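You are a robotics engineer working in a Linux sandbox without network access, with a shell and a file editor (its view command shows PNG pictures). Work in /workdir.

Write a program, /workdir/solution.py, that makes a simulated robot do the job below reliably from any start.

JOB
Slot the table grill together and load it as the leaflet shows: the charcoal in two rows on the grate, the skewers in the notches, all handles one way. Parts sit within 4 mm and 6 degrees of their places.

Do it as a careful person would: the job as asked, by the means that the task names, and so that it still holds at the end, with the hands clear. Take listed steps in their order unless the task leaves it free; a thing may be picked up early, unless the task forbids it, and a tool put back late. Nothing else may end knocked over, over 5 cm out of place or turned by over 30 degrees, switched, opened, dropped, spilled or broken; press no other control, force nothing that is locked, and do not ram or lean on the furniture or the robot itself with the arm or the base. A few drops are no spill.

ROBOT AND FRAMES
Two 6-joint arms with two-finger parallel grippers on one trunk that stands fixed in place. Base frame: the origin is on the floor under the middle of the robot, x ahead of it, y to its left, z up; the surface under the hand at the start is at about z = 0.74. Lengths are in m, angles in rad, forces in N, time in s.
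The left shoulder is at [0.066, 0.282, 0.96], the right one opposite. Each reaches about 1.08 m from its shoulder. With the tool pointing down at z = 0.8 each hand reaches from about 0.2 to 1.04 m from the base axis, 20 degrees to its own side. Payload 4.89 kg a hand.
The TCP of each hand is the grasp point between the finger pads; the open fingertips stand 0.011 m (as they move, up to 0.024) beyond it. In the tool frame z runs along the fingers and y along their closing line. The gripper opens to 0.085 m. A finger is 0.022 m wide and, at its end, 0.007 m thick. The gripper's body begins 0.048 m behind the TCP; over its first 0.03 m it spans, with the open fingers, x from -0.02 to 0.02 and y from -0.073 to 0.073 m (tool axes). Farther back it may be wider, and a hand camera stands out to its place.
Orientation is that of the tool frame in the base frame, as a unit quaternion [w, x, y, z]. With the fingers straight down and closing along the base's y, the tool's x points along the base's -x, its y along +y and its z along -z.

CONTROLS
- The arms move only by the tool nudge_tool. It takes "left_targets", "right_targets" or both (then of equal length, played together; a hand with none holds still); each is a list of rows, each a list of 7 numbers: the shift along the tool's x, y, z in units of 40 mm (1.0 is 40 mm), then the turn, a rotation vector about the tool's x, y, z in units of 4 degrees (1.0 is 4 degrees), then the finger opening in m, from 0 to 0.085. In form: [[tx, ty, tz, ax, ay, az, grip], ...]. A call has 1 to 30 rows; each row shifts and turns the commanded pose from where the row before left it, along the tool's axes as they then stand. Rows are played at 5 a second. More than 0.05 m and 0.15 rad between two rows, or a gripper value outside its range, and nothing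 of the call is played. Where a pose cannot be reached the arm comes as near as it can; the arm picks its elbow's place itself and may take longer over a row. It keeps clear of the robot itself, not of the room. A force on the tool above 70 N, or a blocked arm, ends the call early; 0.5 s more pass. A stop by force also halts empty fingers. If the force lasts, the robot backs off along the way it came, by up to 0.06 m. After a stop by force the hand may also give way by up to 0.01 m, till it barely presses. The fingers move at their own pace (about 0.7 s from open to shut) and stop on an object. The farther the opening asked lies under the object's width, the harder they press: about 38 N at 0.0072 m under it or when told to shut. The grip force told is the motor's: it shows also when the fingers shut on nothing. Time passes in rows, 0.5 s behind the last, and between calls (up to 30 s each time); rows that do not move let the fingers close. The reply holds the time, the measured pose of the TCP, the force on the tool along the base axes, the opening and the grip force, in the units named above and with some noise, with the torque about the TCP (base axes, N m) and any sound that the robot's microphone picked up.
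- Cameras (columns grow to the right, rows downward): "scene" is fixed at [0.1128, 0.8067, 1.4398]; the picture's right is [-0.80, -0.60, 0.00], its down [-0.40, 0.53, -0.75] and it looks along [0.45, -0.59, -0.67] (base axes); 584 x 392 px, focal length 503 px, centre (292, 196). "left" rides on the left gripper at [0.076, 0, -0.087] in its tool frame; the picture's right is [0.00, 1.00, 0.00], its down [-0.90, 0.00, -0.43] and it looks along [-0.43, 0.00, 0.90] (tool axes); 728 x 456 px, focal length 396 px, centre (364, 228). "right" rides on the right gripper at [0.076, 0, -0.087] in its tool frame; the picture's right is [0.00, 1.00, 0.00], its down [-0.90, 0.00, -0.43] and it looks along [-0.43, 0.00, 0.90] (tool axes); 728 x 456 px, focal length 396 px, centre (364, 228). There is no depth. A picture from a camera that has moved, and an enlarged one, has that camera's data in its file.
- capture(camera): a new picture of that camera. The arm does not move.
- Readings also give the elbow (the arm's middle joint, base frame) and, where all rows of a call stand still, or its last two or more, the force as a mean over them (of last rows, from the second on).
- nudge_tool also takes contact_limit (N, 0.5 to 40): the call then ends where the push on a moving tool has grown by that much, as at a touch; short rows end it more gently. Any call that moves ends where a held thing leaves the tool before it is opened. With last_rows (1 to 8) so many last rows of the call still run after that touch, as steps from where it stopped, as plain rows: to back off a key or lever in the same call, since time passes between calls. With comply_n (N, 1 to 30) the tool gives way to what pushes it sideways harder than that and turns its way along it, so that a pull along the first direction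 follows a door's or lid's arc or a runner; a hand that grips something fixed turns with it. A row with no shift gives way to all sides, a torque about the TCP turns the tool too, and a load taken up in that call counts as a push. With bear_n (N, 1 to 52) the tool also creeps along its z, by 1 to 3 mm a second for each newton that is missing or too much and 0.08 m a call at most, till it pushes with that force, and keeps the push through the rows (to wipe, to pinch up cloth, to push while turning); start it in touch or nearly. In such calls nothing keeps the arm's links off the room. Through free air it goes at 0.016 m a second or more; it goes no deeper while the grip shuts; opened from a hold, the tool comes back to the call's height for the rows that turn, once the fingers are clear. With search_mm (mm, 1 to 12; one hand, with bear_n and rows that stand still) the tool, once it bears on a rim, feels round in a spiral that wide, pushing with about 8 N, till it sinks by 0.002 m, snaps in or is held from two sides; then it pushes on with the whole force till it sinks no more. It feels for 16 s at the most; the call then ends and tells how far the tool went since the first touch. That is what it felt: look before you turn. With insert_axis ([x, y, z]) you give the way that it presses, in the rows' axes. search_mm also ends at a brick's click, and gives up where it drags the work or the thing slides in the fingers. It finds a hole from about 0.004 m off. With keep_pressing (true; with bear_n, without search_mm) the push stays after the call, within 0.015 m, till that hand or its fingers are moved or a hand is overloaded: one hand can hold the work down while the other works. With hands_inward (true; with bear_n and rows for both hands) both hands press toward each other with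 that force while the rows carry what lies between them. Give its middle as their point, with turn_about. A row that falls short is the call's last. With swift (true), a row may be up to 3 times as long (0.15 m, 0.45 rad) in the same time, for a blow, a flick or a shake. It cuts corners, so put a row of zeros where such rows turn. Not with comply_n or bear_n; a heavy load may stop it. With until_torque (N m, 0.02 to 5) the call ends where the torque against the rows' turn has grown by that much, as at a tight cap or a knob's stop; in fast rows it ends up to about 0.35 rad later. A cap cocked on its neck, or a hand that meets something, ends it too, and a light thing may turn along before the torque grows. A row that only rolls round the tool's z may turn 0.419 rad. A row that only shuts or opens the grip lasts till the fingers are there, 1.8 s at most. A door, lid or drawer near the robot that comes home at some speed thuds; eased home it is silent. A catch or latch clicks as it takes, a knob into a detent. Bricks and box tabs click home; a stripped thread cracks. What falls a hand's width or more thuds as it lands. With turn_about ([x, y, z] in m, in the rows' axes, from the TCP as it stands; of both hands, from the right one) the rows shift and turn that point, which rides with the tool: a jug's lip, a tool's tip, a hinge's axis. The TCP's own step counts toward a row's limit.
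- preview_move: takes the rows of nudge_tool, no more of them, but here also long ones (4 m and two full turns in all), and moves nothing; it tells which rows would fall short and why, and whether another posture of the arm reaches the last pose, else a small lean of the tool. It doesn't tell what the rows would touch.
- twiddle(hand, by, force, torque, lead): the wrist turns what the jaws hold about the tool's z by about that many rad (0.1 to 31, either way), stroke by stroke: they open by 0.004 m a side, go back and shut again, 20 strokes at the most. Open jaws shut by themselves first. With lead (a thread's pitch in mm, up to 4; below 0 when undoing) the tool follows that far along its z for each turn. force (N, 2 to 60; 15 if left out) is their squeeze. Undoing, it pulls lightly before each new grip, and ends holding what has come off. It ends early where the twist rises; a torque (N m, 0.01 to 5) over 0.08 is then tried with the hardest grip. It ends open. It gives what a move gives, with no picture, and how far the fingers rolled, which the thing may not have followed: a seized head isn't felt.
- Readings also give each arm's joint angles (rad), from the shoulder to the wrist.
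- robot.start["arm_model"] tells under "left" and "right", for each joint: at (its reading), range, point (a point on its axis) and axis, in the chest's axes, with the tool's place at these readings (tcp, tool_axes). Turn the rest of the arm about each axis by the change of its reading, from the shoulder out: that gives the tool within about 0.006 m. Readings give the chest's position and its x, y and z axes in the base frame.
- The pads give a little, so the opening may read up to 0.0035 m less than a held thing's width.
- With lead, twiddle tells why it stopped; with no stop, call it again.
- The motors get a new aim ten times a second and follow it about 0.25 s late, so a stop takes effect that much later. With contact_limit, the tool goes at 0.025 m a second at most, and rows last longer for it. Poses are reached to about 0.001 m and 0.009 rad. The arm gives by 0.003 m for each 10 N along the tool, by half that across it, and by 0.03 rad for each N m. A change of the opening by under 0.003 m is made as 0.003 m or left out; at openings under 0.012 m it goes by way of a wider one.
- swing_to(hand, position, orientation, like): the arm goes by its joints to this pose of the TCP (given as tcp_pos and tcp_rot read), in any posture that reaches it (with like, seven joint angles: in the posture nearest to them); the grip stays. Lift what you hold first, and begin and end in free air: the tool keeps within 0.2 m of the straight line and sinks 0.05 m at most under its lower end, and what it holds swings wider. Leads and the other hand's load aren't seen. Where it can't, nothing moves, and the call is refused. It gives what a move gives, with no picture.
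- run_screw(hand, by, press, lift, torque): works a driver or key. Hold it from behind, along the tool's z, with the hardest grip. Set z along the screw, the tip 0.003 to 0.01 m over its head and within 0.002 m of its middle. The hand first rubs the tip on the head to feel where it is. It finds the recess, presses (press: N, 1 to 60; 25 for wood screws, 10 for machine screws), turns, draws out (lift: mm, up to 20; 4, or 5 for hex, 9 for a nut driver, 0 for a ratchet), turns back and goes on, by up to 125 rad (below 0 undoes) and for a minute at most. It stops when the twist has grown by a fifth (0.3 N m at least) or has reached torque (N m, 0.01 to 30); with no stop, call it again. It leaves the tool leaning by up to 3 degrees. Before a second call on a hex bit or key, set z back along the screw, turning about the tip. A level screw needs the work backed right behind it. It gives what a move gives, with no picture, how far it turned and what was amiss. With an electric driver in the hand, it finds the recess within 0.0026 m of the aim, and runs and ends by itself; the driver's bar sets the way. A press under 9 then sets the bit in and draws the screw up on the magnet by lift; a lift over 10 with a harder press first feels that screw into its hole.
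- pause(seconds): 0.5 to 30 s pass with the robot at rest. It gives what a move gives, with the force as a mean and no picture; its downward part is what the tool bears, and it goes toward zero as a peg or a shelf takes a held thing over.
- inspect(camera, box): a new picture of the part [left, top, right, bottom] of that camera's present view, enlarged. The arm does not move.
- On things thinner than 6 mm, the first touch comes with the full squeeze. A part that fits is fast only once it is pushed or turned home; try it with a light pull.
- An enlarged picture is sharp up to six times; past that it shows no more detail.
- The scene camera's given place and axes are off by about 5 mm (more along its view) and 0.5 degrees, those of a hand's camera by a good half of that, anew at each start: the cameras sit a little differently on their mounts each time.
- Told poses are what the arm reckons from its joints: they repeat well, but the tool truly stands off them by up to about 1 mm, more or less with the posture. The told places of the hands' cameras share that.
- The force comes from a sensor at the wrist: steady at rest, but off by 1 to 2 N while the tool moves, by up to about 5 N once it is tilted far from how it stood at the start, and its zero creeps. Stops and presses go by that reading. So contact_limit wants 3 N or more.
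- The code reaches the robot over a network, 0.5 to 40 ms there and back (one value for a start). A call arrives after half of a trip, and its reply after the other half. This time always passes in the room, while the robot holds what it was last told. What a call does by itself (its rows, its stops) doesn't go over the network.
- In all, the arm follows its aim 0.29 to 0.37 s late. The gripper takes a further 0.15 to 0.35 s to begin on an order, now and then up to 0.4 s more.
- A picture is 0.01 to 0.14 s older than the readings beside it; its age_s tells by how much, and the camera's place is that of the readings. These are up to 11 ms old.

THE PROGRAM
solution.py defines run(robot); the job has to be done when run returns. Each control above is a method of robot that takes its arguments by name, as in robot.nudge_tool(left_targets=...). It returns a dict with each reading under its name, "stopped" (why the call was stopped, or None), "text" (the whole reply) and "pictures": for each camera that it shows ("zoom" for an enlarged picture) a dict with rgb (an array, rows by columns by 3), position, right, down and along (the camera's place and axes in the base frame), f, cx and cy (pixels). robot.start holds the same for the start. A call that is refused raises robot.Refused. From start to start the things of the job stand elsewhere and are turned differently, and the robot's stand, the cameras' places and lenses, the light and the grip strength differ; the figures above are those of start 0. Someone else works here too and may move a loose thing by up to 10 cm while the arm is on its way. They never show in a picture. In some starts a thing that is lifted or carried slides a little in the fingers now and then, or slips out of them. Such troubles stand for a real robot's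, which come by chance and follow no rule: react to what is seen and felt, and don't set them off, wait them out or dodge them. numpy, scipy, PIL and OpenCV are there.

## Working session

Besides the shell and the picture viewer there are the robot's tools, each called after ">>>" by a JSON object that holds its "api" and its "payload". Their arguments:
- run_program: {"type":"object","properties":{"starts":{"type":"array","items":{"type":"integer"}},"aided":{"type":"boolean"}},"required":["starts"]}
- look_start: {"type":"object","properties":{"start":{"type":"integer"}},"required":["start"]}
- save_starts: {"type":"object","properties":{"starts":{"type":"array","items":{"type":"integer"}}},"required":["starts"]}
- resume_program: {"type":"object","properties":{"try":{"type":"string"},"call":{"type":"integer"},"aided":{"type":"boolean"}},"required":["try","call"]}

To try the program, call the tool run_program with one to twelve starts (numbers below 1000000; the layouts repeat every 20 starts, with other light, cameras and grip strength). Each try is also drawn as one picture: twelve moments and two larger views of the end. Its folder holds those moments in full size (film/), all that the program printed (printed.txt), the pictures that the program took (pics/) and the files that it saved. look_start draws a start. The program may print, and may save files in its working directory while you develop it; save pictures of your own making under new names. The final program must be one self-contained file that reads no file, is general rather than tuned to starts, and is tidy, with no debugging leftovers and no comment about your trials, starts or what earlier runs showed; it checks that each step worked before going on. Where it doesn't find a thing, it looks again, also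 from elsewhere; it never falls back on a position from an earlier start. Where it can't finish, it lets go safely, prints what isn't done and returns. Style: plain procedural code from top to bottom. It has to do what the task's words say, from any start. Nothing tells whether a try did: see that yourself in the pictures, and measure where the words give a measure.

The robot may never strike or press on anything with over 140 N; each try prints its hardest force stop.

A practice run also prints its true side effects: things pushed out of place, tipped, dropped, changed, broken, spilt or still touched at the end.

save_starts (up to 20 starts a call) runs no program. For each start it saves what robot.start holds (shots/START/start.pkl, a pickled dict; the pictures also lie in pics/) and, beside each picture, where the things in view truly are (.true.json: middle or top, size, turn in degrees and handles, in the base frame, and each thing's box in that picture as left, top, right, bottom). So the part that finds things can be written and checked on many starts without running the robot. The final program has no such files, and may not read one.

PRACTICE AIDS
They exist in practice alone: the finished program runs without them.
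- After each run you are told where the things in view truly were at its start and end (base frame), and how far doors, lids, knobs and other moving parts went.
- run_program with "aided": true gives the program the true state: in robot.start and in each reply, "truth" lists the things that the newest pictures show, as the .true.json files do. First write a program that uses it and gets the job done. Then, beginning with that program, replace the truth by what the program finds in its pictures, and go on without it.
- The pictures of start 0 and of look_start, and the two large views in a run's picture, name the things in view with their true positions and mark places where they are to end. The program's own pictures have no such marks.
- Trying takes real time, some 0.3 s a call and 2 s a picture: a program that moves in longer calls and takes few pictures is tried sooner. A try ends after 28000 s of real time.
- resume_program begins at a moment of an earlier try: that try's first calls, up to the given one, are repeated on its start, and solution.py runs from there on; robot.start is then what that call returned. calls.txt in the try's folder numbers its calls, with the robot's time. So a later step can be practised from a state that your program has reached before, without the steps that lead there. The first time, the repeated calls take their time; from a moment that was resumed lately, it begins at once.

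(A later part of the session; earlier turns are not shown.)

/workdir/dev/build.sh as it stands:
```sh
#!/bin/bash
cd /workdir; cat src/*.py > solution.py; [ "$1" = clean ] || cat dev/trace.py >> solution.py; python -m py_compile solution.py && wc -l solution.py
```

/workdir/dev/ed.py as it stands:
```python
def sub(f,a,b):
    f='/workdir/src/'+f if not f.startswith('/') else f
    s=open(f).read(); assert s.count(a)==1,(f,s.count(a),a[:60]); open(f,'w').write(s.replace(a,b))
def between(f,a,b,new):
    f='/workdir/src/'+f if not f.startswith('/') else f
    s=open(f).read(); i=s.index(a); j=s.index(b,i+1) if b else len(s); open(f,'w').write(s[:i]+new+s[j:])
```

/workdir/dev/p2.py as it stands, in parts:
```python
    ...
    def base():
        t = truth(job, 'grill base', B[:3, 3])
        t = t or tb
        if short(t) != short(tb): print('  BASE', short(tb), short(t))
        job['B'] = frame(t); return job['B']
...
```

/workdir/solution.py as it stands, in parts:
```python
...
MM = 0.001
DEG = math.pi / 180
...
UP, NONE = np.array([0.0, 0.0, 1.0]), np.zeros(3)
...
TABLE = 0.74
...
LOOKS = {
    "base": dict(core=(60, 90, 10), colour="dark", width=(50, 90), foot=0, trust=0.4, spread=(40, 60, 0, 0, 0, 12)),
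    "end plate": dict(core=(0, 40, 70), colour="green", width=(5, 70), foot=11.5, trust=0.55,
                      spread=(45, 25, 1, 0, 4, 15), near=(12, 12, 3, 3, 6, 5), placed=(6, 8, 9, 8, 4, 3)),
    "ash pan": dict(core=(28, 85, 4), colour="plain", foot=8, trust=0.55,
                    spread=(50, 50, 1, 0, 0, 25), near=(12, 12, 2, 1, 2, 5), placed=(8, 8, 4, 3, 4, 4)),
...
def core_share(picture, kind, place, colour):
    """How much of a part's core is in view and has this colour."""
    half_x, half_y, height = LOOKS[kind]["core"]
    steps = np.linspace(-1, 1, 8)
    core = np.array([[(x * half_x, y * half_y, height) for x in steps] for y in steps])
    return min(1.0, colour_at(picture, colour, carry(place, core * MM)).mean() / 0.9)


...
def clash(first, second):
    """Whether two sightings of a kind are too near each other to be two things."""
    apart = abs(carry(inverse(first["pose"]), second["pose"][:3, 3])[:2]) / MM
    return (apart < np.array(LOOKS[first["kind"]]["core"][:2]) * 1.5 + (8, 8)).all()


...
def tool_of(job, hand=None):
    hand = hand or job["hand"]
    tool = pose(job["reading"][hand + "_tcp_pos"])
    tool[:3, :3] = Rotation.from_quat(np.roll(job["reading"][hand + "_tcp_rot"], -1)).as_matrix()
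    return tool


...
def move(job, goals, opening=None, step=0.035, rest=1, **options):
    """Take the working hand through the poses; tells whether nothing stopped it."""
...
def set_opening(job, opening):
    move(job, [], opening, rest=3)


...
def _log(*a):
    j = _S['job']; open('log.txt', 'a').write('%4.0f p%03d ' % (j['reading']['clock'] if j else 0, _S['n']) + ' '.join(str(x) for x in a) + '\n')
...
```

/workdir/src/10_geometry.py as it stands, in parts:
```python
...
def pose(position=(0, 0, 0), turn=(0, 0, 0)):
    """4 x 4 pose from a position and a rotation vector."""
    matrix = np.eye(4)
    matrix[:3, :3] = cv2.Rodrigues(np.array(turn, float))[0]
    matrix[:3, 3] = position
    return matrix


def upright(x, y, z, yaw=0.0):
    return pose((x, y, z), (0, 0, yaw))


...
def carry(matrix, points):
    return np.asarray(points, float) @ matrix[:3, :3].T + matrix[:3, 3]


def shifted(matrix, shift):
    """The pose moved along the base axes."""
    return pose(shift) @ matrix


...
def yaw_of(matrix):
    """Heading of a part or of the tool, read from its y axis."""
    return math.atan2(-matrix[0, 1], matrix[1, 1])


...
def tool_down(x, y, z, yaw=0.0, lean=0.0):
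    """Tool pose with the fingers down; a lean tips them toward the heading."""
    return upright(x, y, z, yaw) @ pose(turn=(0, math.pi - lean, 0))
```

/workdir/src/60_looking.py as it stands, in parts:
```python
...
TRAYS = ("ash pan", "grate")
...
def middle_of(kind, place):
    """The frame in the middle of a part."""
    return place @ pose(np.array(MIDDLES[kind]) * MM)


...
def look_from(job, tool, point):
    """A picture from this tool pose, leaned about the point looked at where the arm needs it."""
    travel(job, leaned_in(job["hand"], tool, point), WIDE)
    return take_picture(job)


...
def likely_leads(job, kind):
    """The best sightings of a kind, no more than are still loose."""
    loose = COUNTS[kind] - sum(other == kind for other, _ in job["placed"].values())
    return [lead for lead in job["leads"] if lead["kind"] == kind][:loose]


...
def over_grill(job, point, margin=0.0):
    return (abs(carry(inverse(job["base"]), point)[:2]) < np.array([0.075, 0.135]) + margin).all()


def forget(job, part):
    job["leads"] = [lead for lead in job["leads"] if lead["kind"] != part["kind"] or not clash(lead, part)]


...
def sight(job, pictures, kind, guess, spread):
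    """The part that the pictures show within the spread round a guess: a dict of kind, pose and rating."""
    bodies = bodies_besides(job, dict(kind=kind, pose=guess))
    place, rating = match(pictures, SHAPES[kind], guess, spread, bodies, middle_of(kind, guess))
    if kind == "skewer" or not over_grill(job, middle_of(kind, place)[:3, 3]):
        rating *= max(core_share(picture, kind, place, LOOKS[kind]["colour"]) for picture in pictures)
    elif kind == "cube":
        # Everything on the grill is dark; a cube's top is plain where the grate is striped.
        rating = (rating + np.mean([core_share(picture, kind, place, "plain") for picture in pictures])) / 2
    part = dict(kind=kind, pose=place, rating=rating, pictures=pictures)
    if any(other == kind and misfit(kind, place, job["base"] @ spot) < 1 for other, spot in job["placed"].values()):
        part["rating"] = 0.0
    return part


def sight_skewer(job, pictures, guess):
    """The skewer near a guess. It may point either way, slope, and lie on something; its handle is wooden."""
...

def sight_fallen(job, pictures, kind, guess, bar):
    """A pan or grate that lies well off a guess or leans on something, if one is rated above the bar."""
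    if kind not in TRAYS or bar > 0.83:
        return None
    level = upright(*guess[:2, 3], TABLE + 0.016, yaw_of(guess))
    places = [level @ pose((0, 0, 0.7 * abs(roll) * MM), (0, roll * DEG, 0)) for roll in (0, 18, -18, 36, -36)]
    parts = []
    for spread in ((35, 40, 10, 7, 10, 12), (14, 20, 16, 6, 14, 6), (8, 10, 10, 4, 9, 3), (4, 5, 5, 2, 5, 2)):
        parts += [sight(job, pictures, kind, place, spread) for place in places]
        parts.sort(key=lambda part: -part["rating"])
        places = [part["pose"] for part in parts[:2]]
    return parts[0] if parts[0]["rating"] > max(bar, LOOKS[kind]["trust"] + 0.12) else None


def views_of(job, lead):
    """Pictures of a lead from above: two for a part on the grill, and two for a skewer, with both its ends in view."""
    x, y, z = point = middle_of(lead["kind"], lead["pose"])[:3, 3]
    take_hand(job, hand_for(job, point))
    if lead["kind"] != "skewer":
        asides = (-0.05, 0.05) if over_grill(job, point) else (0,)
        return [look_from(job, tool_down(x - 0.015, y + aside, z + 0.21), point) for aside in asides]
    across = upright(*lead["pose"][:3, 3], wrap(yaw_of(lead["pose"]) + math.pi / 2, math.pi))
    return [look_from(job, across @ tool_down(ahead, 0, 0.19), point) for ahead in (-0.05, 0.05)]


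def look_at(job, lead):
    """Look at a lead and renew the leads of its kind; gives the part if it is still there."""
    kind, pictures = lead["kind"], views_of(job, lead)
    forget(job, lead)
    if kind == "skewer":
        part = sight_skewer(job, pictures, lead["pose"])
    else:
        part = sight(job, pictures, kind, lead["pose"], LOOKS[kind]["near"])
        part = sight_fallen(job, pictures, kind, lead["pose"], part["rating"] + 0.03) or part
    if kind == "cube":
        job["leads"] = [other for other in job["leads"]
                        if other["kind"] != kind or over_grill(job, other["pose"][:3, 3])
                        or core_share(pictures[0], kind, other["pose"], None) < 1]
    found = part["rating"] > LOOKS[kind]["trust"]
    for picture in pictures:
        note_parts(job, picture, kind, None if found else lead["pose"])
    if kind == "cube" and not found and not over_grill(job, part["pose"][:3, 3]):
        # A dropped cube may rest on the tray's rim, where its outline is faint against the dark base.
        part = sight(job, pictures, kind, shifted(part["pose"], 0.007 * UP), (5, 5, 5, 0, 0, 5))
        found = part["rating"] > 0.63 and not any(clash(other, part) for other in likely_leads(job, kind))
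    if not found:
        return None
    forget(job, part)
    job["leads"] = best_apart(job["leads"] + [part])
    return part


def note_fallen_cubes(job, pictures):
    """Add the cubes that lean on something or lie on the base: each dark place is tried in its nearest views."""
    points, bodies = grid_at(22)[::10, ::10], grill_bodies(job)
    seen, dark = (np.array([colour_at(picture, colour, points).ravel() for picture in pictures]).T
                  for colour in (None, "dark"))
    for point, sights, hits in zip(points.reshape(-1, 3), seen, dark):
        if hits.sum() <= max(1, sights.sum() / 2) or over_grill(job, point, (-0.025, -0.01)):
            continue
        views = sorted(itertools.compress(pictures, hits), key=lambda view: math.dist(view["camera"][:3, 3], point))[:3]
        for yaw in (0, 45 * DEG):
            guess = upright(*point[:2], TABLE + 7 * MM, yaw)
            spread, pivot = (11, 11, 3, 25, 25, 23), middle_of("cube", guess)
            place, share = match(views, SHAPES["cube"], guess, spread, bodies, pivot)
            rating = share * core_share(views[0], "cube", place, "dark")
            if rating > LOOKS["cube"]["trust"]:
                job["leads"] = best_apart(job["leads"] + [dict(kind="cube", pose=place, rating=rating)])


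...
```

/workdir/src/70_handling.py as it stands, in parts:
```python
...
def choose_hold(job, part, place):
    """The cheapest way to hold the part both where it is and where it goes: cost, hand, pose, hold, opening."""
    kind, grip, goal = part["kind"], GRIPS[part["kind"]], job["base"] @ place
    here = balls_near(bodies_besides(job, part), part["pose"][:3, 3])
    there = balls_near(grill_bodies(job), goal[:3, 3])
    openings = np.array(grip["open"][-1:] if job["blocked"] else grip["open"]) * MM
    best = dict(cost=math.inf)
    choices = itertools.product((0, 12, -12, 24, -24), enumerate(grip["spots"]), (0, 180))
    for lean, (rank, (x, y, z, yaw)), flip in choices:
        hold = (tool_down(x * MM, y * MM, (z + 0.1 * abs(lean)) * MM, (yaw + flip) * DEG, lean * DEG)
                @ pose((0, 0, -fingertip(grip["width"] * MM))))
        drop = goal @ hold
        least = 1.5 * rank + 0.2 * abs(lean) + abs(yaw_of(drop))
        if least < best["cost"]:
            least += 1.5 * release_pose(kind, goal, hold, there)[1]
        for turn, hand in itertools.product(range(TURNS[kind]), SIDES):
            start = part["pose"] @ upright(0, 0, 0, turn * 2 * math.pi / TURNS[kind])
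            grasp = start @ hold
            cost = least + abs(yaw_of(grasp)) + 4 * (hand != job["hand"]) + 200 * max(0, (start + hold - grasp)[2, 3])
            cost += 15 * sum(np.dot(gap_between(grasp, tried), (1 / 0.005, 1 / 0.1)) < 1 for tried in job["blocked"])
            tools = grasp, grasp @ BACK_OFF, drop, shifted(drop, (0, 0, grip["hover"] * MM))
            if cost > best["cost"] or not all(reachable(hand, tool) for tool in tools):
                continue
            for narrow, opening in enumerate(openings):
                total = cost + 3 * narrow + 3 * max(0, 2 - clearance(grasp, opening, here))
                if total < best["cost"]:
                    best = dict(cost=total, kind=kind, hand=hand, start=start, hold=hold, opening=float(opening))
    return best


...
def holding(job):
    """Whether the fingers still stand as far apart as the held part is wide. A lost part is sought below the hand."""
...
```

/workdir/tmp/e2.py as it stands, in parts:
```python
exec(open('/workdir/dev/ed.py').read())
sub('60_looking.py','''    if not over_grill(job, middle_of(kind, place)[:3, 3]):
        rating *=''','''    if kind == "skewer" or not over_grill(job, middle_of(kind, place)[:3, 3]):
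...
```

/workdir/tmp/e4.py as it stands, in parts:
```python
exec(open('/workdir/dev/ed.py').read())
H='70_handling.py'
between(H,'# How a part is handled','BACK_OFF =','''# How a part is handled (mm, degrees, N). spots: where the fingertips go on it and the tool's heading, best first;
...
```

View /workdir/tmp/v.png

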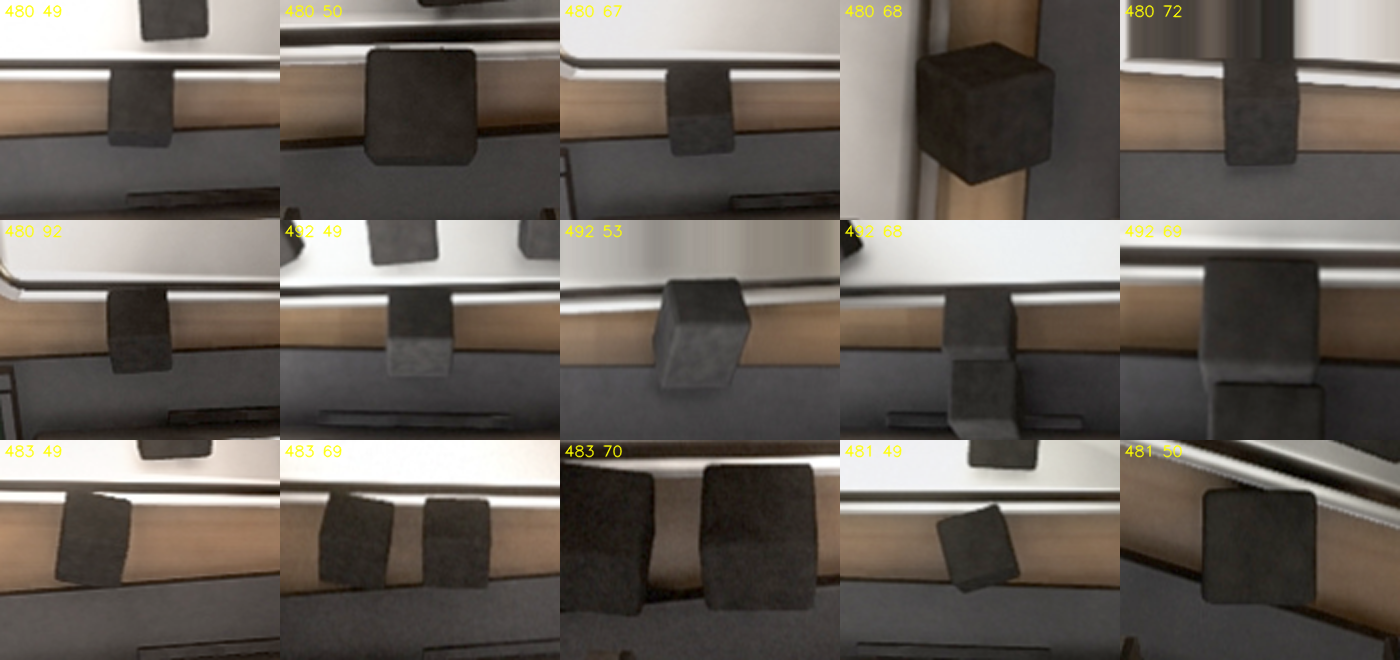

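```bash
cd /workdir && for f in runs/0[23]*/log.txt; do if ! grep -q INJECT $f; then grep -h "look .* cube 0" $f; fi; done | awk '{print $6}' | sort -n | awk '{a[NR]=$1} END{print NR, a[1],a[2],a[3],a[5],a[int(NR*.02)],a[int(NR*.05)],a[int(NR*.1)],a[int(NR*.5)]}'
python - <<'E'
exec(open('dev/ed.py').read())
sub('60_looking.py','''    if kind == "cube" and not found and not over_grill(job, part["pose"][:3, 3]):
        # A dropped cube may rest on the tray's rim, where its outline is faint against the dark base.
        part = sight(job, pictures, kind, shifted(part["pose"], 0.007 * UP), (5, 5, 5, 0, 0, 5))
        found = part["rating"] > 0.63 and not any(clash(other, part) for other in likely_leads(job, kind))
''','')
between('60_looking.py','def sight_fallen(','def views_of(','''def narrow_down(job, pictures, kind, places, spreads):
    """The best sighting from several guesses. Each later spread is searched round the two best so far."""
    parts = []
    for spread in spreads:
        parts += [sight(job, pictures, kind, place, spread) for place in places]
        parts.sort(key=lambda part: -part["rating"])
        places = [part["pose"] for part in parts[:2]]
    return parts[0]


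def sight_fallen(job, pictures, kind, guess, bar):
    """A pan or grate that lies well off a guess or leans on something, if one is rated above the bar."""
    if kind not in TRAYS or bar > 0.83:
        return None
    level = upright(*guess[:2, 3], TABLE + 0.016, yaw_of(guess))
    places = [level @ pose((0, 0, 0.7 * abs(roll) * MM), (0, roll * DEG, 0)) for roll in (0, 18, -18, 36, -36)]
    spreads = (35, 40, 10, 7, 10, 12), (14, 20, 16, 6, 14, 6), (8, 10, 10, 4, 9, 3), (4, 5, 5, 2, 5, 2)
    part = narrow_down(job, pictures, kind, places, spreads)
    return part if part["rating"] > max(bar, LOOKS[kind]["trust"] + 0.12) else None


def sight_tumbled(job, pictures, point):
    """The cube near a point, whichever way it lies."""
    middle, tilts = pose((*point[:2], TABLE + 0.019)), np.array([-30, 0, 30]) * DEG
    places = [middle @ pose(turn=(roll, pitch, 0)) @ upright(0, 0, -0.0125, yaw)
              for roll, pitch, yaw in itertools.product(tilts, tilts, (0, 45 * DEG))]
    spreads = (16, 16, 7, 17, 17, 23), (12, 12, 6, 14, 14, 14), (6, 6, 4, 8, 8, 8)
    return narrow_down(job, pictures, "cube", places, spreads)


def sight_cube(job, pictures, guess):
    """The cube near a guess. Unless it plainly stands level, two more pictures are added, from either side."""
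    part = sight(job, pictures, "cube", guess, LOOKS["cube"]["near"])
    x, y, z = point = middle_of("cube", guess)[:3, 3]
    if part["rating"] > 0.8 or over_grate(job, point):
        return part
    pictures += [look_from(job, tool_down(x + 0.01, y + aside, z + 0.19), point) for aside in (-0.08, 0.08)]
    level, tumbled = sight(job, pictures, "cube", guess, LOOKS["cube"]["near"]), sight_tumbled(job, pictures, point)
    return tumbled if tumbled["rating"] > level["rating"] + 0.03 else level


''')
sub('60_looking.py','''        part = sight_skewer(job, pictures, lead["pose"])
    else:
        part = sight(job, pictures, kind, lead["pose"], LOOKS[kind]["near"])
        part = sight_fallen(job, pictures, kind, lead["pose"], part["rating"] + 0.03) or part
    if kind == "cube":
        job["leads"] = [other for other in job["leads"]
                        if other["kind"] != kind or over_grill(job, other["pose"][:3, 3])
                        or core_share(pictures[0], kind, other["pose"], None) < 1]
''','''        part = sight_skewer(job, pictures, lead["pose"])
    elif kind == "cube":
        part = sight_cube(job, pictures, lead["pose"])
        job["leads"] = [other for other in job["leads"]
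                        if other["kind"] != kind or over_grill(job, other["pose"][:3, 3])
                        or core_share(pictures[0], kind, other["pose"], None) < 1]
    else:
        part = sight(job, pictures, kind, lead["pose"], LOOKS[kind]["near"])
        part = sight_fallen(job, pictures, kind, lead["pose"], part["rating"] + 0.03) or part
''')
sub('60_looking.py','''def forget(job, part):''','''def over_grate(job, point):
    return over_grill(job, point, (-0.025, -0.01))


def forget(job, part):''')
sub('60_looking.py','''over_grill(job, point, (-0.025, -0.01)):
            continue''','''over_grate(job, point):
            continue''')
sub('60_looking.py','''    if kind == "skewer" or not over_grill(job, middle_of(kind, place)[:3, 3]):
''','''    on_grill = (over_grate if kind == "cube" else over_grill)(job, middle_of(kind, place)[:3, 3])
    if kind == "skewer" or not on_grill:
''')
sub('70_handling.py','''            cost += 15 * sum(''','''            cost += 30 * (abs(grasp[2, 1]) if kind == "cube" else 0)
            cost += 15 * sum(''')
E
grep -n "def upright" -A4 src/10_geometry.py; grep -n "def pose" -A8 src/10_geometry.py
cat > dev/inject8.py <<'E'

# ---- DEV: cubes are dropped from a little height near the base's front edge or on the tray; the run ends after the cubes
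_pk7, _cnt = pick, collections.Counter()
def pick(job, part, place):
    r = _pk7(job, part, place); k = part['kind']
    if r and k == 'cube':
        _cnt[k] += 1
        if _cnt[k] in (1, 4, 7, 10):
            g = np.random.default_rng(int(job['reading']['clock'] * 10))
            to = carry(job['base'], np.array([-g.uniform(62, 108), g.uniform(-90, 90), 30]) * MM)
            here = middle_of(k, tool_of(job) @ job['held']['pose'])[:3, 3]
            d = to - here
            move(job, [shifted(tool_of(job), d * (1, 1, 0)) @ pose(turn=(0, 0, g.uniform(-0.6, 0.6)))])
            move(job, [shifted(tool_of(job), (0, 0, d[2]))], step=0.01, contact_limit=5)
            set_opening(job, 0.036); _log('  INJECT', k, to / MM); holding(job)
            move(job, [shifted(tool_of(job), (0, 0, 0.08))], step=0.01)
            return False
    return r
_ds8 = do_step
def do_step(job, number):
    if number >= 12: raise RuntimeError('cubes done')
    return _ds8(job, number)
E
dev/build.sh && cat dev/inject8.py >> solution.py && python -m py_compile solution.py && mkdir -p snap/038 && cp src/*.py snap/038/
```

```text
199 0.85 0.85 0.86 0.86 0.86 0.87 0.90 0.94
13:def upright(x, y, z, yaw=0.0):
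14-    return pose((x, y, z), (0, 0, yaw))
15-
16-
17-def inverse(matrix):
5:def pose(position=(0, 0, 0), turn=(0, 0, 0)):
6-    """4 x 4 pose from a position and a rotation vector."""
7-    matrix = np.eye(4)
8-    matrix[:3, :3] = cv2.Rodrigues(np.array(turn, float))[0]
9-    matrix[:3, 3] = position
10-    return matrix
11-
12-
13-def upright(x, y, z, yaw=0.0):
1440 solution.py
```

```bash
cd /workdir && tail -25 solution.py | head -8 && grep -n "def sight_cube" -A12 src/60_looking.py && ls runs | tail -4 && ls snap | tail -2
```

```text
    try: _run(_Robot(robot))
    except Exception: _log('CRASH', traceback.format_exc()); print(traceback.format_exc()[-600:])
    import resource; _log('END cpu %.0f mem %.0f' % (time.process_time() - _S['t0'], resource.getrusage(0).ru_maxrss / 1000))

# ---- DEV: cubes are dropped from a little height near the base's front edge or on the tray; the run ends after the cubes
_pk7, _cnt = pick, collections.Counter()
def pick(job, part, place):
    r = _pk7(job, part, place); k = part['kind']
217:def sight_cube(job, pictures, guess):
218-    """The cube near a guess. Unless it plainly stands level, two more pictures are added, from either side."""
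219-    part = sight(job, pictures, "cube", guess, LOOKS["cube"]["near"])
220-    x, y, z = point = middle_of("cube", guess)[:3, 3]
221-    if part["rating"] > 0.8 or over_grate(job, point):
222-        return part
223-    pictures += [look_from(job, tool_down(x + 0.01, y + aside, z + 0.19), point) for aside in (-0.08, 0.08)]
224-    level, tumbled = sight(job, pictures, "cube", guess, LOOKS["cube"]["near"]), sight_tumbled(job, pictures, point)
225-    return tumbled if tumbled["rating"] > level["rating"] + 0.03 else level
226-
227-
228-def views_of(job, lead):
229-    """Pictures of a lead from above: two for a part on the grill, and two for a skewer, with both its ends in view."""
037_start480
037_start481
037_start483
037_start492
037
038
```

>>> {"api": "run_program", "payload": {"starts": [492,480,481,483,486,489], "aided": true}}

```text
start 492: the program ran to its end; ended at 2125 s after 1138 calls; force stops 0; side effects: none; picture: runs/038_start492/film.png
truly, at the start (base frame, m): grill base middle [0.608, -0.032, 0.753], turned -91.0 degrees; green end plate middle [0.644, 0.277, 0.794], turned -93.0 degrees; notched side plate middle [0.712, 0.273, 0.789], turned -93.0 degrees; green end plate middle [0.61, 0.279, 0.794], turned -93.0 degrees; notched side plate middle [0.678, 0.275, 0.789], turned -93.0 degrees; ash pan middle [0.543, 0.282, 0.758], turned -93.0 degrees; fire grate middle [0.44, 0.288, 0.771], turned -93.0 degrees; charcoal cube middle [0.723, 0.066, 0.752], turned -134.0 degrees; charcoal cube middle [0.432, 0.019, 0.756], turned -86.0 degrees; charcoal cube middle [0.433, -0.037, 0.756], turned -90.0 degrees; charcoal cube middle [0.488, -0.089, 0.756], turned 115.0 degrees; charcoal cube middle [0.418, -0.147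, 0.752], turned -98.0 degrees; charcoal cube middle [0.482, 0.02, 0.756], turned -91.0 degrees; charcoal cube middle [0.483, -0.036, 0.756], turned -84.0 degrees; charcoal cube middle [0.718, -0.066, 0.752], turned 154.0 degrees; beef skewer middle [0.565, -0.215, 0.76], turned -90.0 degrees
truly, at the end (base frame, m): grill base middle [0.608, -0.032, 0.753], turned -91.0 degrees; green end plate middle [0.606, -0.144, 0.793], turned 179.0 degrees; notched side plate middle [0.712, 0.273, 0.789], turned -93.0 degrees; green end plate middle [0.609, 0.08, 0.793], turned 179.0 degrees; notched side plate middle [0.678, 0.275, 0.789], turned -93.0 degrees; ash pan middle [0.608, -0.031, 0.76], turned 89.0 degrees; fire grate middle [0.609, -0.032, 0.777], turned -91.0 degrees; charcoal cube middle [0.591, 0.032, 0.788], turned -91.0 degrees; charcoal cube middle [0.628, 0.033, 0.788], turned 0.0 degrees; charcoal cube middle [0.626, -0.01, 0.788], turned 89.0 degrees; charcoal cube middle [0.59, -0.095, 0.788], turned -92.0 degrees; charcoal cube middle [0.626, -0.097, 0.788], turned -1.0 degrees; charcoal cube middle [0.544, 0.017, 0.762], turned -175.0 degrees; charcoal cube middle [0.59, -0.053, 0.788], turned 179.0 degrees; beef skewer middle [0.565, -0.215, 0.76], turned -90.0 degrees; beef skewer middle [0.565, -0.259, 0.76], turned -90.0 degrees
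Stopped: the cube does not get into its place. Not in place: 1 x cube, 2 x side plate, 6 x skewer

start 480: the program ran to its end; ended at 702 s after 366 calls; force stops 0; side effects: none; picture: runs/038_start480/film.png
truly, at the start (base frame, m): grill base middle [0.601, 0.127, 0.753], turned -87.0 degrees; green end plate middle [0.64, 0.44, 0.794], turned -91.0 degrees; notched side plate middle [0.708, 0.439, 0.789], turned -91.0 degrees; green end plate middle [0.606, 0.441, 0.794], turned -91.0 degrees; notched side plate middle [0.674, 0.439, 0.789], turned -91.0 degrees; ash pan middle [0.539, 0.442, 0.758], turned -91.0 degrees; fire grate middle [0.436, 0.444, 0.771], turned -91.0 degrees; charcoal cube middle [0.451, 0.267, 0.752], turned -69.0 degrees; charcoal cube middle [0.424, 0.158, 0.756], turned -88.0 degrees; charcoal cube middle [0.424, 0.102, 0.756], turned -92.0 degrees; charcoal cube middle [0.382, -0.124, 0.752], turned 117.0 degrees; charcoal cube middle [0.373, 0.215, 0.752], turned -129.0 degrees; charcoal cube middle [0.474, 0.158, 0.756], turned -93.0 degrees; charcoal cube middle [0.474, 0.102, 0.756], turned -86.0 degrees; charcoal cube middle [0.371, 0.047, 0.752], turned 161.0 degrees; beef skewer middle [0.588, -0.063, 0.76], turned -93.0 degrees
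truly, at the end (base frame, m): grill base middle [0.601, 0.127, 0.753], turned -87.0 degrees; green end plate middle [0.605, 0.016, 0.793], turned -177.0 degrees; notched side plate middle [0.708, 0.439, 0.789], turned -91.0 degrees; green end plate middle [0.594, 0.239, 0.793], turned -177.0 degrees; notched side plate middle [0.674, 0.439, 0.789], turned -91.0 degrees; ash pan middle [0.6, 0.127, 0.76], turned 93.0 degrees; fire grate middle [0.601, 0.126, 0.777], turned 93.0 degrees; charcoal cube middle [0.581, 0.189, 0.788], turned -86.0 degrees; charcoal cube middle [0.616, 0.149, 0.788], turned -87.0 degrees; charcoal cube middle [0.615, 0.192, 0.788], turned -177.0 degrees; charcoal cube middle [0.584, 0.104, 0.788], turned 93.0 degrees; charcoal cube middle [0.586, 0.062, 0.788], turned -87.0 degrees; charcoal cube middle [0.622, 0.064, 0.788], turned -177.0 degrees; charcoal cube middle [0.619, 0.106, 0.788], turned -87.0 degrees; charcoal cube middle [0.582, 0.148, 0.788], turned -177.0 degrees; beef skewer middle [0.588, -0.063, 0.76], turned -93.0 degrees
Stopped: cubes done. Not in place: 2 x side plate, 6 x skewer

start 481: the program ran to its end; ended at 715 s after 366 calls; force stops 0; side effects: none; picture: runs/038_start481/film.png
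truly, at the start (base frame, m): grill base middle [0.609, -0.013, 0.753], turned -92.0 degrees; green end plate middle [0.648, 0.285, 0.794], turned -90.0 degrees; notched side plate middle [0.716, 0.285, 0.789], turned -90.0 degrees; green end plate middle [0.614, 0.285, 0.794], turned -90.0 degrees; notched side plate middle [0.682, 0.285, 0.789], turned -90.0 degrees; ash pan middle [0.547, 0.285, 0.758], turned -90.0 degrees; fire grate middle [0.444, 0.285, 0.771], turned -90.0 degrees; charcoal cube middle [0.373, -0.024, 0.752], turned -37.0 degrees; charcoal cube middle [0.424, 0.008, 0.756], turned -88.0 degrees; charcoal cube middle [0.424, -0.048, 0.756], turned -92.0 degrees; charcoal cube middle [0.389, -0.232, 0.752], turned 149.0 degrees; charcoal cube middle [0.422, 0.08, 0.756], turned -163.0 degrees; charcoal cube middle [0.474, 0.008, 0.756], turned -93.0 degrees; charcoal cube middle [0.474, -0.048, 0.756], turned -86.0 degrees; charcoal cube middle [0.474, -0.104, 0.756], turned -90.0 degrees; beef skewer middle [0.565, -0.215, 0.76], turned -90.0 degrees
truly, at the end (base frame, m): grill base middle [0.609, -0.013, 0.753], turned -92.0 degrees; green end plate middle [0.612, 0.101, 0.793], turned 178.0 degrees; notched side plate middle [0.716, 0.285, 0.789], turned -90.0 degrees; green end plate middle [0.604, -0.125, 0.793], turned -2.0 degrees; notched side plate middle [0.682, 0.285, 0.789], turned -90.0 degrees; ash pan middle [0.608, -0.012, 0.76], turned 88.0 degrees; fire grate middle [0.609, -0.013, 0.777], turned -92.0 degrees; charcoal cube middle [0.592, -0.034, 0.788], turned -2.0 degrees; charcoal cube middle [0.589, -0.077, 0.788], turned -92.0 degrees; charcoal cube middle [0.626, -0.035, 0.788], turned -92.0 degrees; charcoal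 cube middle [0.592, 0.009, 0.788], turned 178.0 degrees; charcoal cube middle [0.593, 0.052, 0.788], turned 178.0 degrees; charcoal cube middle [0.627, 0.009, 0.788], turned -92.0 degrees; charcoal cube middle [0.63, 0.052, 0.788], turned -2.0 degrees; charcoal cube middle [0.625, -0.078, 0.788], turned -2.0 degrees; beef skewer middle [0.565, -0.215, 0.76], turned -90.0 degrees
Stopped: cubes done. Not in place: 2 x side plate, 6 x skewer

start 483: the program ran to its end; ended at 896 s after 420 calls; force stops 6, the hardest at 92 N; side effects: none; picture: runs/038_start483/film.png
truly, at the start (base frame, m): grill base middle [0.611, -0.016, 0.753], turned -85.0 degrees; green end plate middle [0.645, 0.289, 0.794], turned -88.0 degrees; notched side plate middle [0.713, 0.292, 0.789], turned -88.0 degrees; green end plate middle [0.611, 0.288, 0.794], turned -88.0 degrees; notched side plate middle [0.679, 0.291, 0.789], turned -88.0 degrees; ash pan middle [0.544, 0.286, 0.758], turned -88.0 degrees; fire grate middle [0.428, 0.327, 0.771], turned 94.0 degrees; charcoal cube middle [0.439, 0.117, 0.752], turned 2.0 degrees; charcoal cube middle [0.427, 0.006, 0.756], turned -89.0 degrees; charcoal cube middle [0.426, -0.05, 0.756], turned -93.0 degrees; charcoal cube middle [0.425, -0.106, 0.756], turned -86.0 degrees; charcoal cube middle [0.478, 0.062, 0.756], turned -90.0 degrees; charcoal cube middle [0.477, 0.006, 0.756], turned -94.0 degrees; charcoal cube middle [0.476, -0.05, 0.756], turned -87.0 degrees; charcoal cube middle [0.389, -0.179, 0.752], turned 88.0 degrees; beef skewer middle [0.565, -0.215, 0.76], turned -90.0 degrees
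truly, at the end (base frame, m): grill base middle [0.611, -0.017, 0.753], turned -85.0 degrees; green end plate middle [0.621, -0.13, 0.793], turned 5.0 degrees; notched side plate middle [0.713, 0.292, 0.789], turned -88.0 degrees; green end plate middle [0.601, 0.095, 0.793], turned 5.0 degrees; notched side plate middle [0.679, 0.291, 0.789], turned -88.0 degrees; ash pan middle [0.61, -0.017, 0.76], turned -85.0 degrees; fire grate middle [0.611, -0.017, 0.777], turned 95.0 degrees; charcoal cube middle [0.599, -0.082, 0.788], turned 4.0 degrees; charcoal cube middle [0.624, 0.049, 0.788], turned -174.0 degrees; charcoal cube middle [0.632, -0.037, 0.788], turned -86.0 degrees; charcoal cube middle [0.53, -0.108, 0.757], turned -85.0 degrees; charcoal cube middle [0.635, -0.079, 0.788], turned 94.0 degrees; charcoal cube middle [0.595, -0.04, 0.788], turned -86.0 degrees; charcoal cube middle [0.627, 0.007, 0.788], turned -85.0 degrees; charcoal cube middle [0.588, 0.045, 0.788], turned 94.0 degrees; beef skewer middle [0.565, -0.215, 0.76], turned -90.0 degrees
Stopped: the cube does not get into its place. Not in place: 1 x cube, 2 x side plate, 6 x skewer

start 486: the program ran to its end; ended at 709 s after 365 calls; force stops 0; side effects: none; picture: runs/038_start486/film.png
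truly, at the start (base frame, m): grill base middle [0.609, -0.02, 0.753], turned -90.0 degrees; green end plate middle [0.648, 0.285, 0.794], turned -90.0 degrees; notched side plate middle [0.716, 0.285, 0.789], turned -90.0 degrees; green end plate middle [0.614, 0.285, 0.794], turned -90.0 degrees; notched side plate middle [0.682, 0.285, 0.789], turned -90.0 degrees; ash pan middle [0.547, 0.285, 0.758], turned -90.0 degrees; fire grate middle [0.444, 0.285, 0.771], turned -90.0 degrees; charcoal cube middle [0.453, 0.089, 0.756], turned -79.0 degrees; charcoal cube middle [0.424, 0.02, 0.756], turned -92.0 degrees; charcoal cube middle [0.42, -0.036, 0.756], turned -96.0 degrees; charcoal cube middle [0.368, -0.225, 0.752], turned -111.0 degrees; charcoal cube middle [0.746, 0.028, 0.752], turned -2.0 degrees; charcoal cube middle [0.474, 0.016, 0.756], turned -97.0 degrees; charcoal cube middle [0.47, -0.039, 0.756], turned -90.0 degrees; charcoal cube middle [0.384, -0.152, 0.752], turned -84.0 degrees; beef skewer middle [0.566, -0.215, 0.76], turned -90.0 degrees
truly, at the end (base frame, m): grill base middle [0.609, -0.02, 0.753], turned -90.0 degrees; green end plate middle [0.608, -0.132, 0.793], turned 0.0 degrees; notched side plate middle [0.716, 0.285, 0.789], turned -90.0 degrees; green end plate middle [0.61, 0.092, 0.793], turned 0.0 degrees; notched side plate middle [0.682, 0.285, 0.789], turned -90.0 degrees; ash pan middle [0.609, -0.02, 0.76], turned 90.0 degrees; fire grate middle [0.609, -0.02, 0.777], turned -90.0 degrees; charcoal cube middle [0.626, 0.002, 0.788], turned -90.0 degrees; charcoal cube middle [0.627, 0.045, 0.788], turned -180.0 degrees; charcoal cube middle [0.591, -0.041, 0.788], turned 36.0 degrees; charcoal cube middle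 [0.625, -0.041, 0.788], turned -90.0 degrees; charcoal cube middle [0.626, -0.084, 0.788], turned -180.0 degrees; beef skewer middle [0.566, -0.215, 0.76], turned -90.0 degrees; beef skewer middle [0.566, -0.259, 0.76], turned -90.0 degrees; beef skewer middle [0.566, -0.303, 0.76], turned -90.0 degrees; beef skewer middle [0.566, -0.347, 0.76], turned -90.0 degrees
Stopped: cubes done. Not in place: 2 x side plate, 6 x skewer

start 489: the program ran to its end; ended at 1374 s after 716 calls; force stops 2, the hardest at 94 N; side effects: none; picture: runs/038_start489/film.png
truly, at the start (base frame, m): grill base middle [0.61, -0.017, 0.753], turned -92.0 degrees; green end plate middle [0.648, 0.285, 0.794], turned -90.0 degrees; notched side plate middle [0.716, 0.285, 0.789], turned -90.0 degrees; green end plate middle [0.614, 0.285, 0.794], turned -90.0 degrees; notched side plate middle [0.682, 0.285, 0.789], turned -90.0 degrees; ash pan middle [0.547, 0.285, 0.758], turned -90.0 degrees; fire grate middle [0.444, 0.285, 0.771], turned -90.0 degrees; charcoal cube middle [0.376, -0.129, 0.752], turned -161.0 degrees; charcoal cube middle [0.424, 0.008, 0.756], turned -88.0 degrees; charcoal cube middle [0.424, -0.048, 0.756], turned -92.0 degrees; charcoal cube middle [0.373, -0.035, 0.752], turned -70.0 degrees; charcoal cube middle [0.736, 0.001, 0.752], turned 38.0 degrees; charcoal cube middle [0.474, 0.008, 0.756], turned -93.0 degrees; charcoal cube middle [0.474, -0.048, 0.756], turned -86.0 degrees; charcoal cube middle [0.388, -0.182, 0.752], turned 180.0 degrees; beef skewer middle [0.562, -0.219, 0.76], turned -89.0 degrees
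truly, at the end (base frame, m): grill base middle [0.611, -0.01, 0.753], turned -91.0 degrees; green end plate middle [0.613, 0.102, 0.793], turned 179.0 degrees; notched side plate middle [0.716, 0.285, 0.789], turned -90.0 degrees; green end plate middle [0.607, -0.12, 0.793], turned -1.0 degrees; notched side plate middle [0.682, 0.285, 0.789], turned -90.0 degrees; ash pan middle [0.611, -0.008, 0.76], turned 88.0 degrees; fire grate middle [0.612, -0.005, 0.777], turned -93.0 degrees; charcoal cube middle [0.59, -0.069, 0.788], turned -156.0 degrees; charcoal cube middle [0.628, -0.028, 0.788], turned -92.0 degrees; charcoal cube middle [0.628, -0.068, 0.788], turned -2.0 degrees; charcoal cube middle [0.596, 0.06, 0.788], turned -84.0 degrees; charcoal cube middle [0.594, -0.029, 0.788], turned 87.0 degrees; charcoal cube middle [0.631, 0.057, 0.788], turned -1.0 degrees; charcoal cube middle [0.63, 0.012, 0.788], turned -92.0 degrees; charcoal cube middle [0.594, 0.013, 0.788], turned 24.0 degrees; beef skewer middle [0.562, -0.219, 0.76], turned -89.0 degrees
Stopped: the cube does not get into its place. Not in place: 4 x cube, 2 x side plate, 6 x skewer
```

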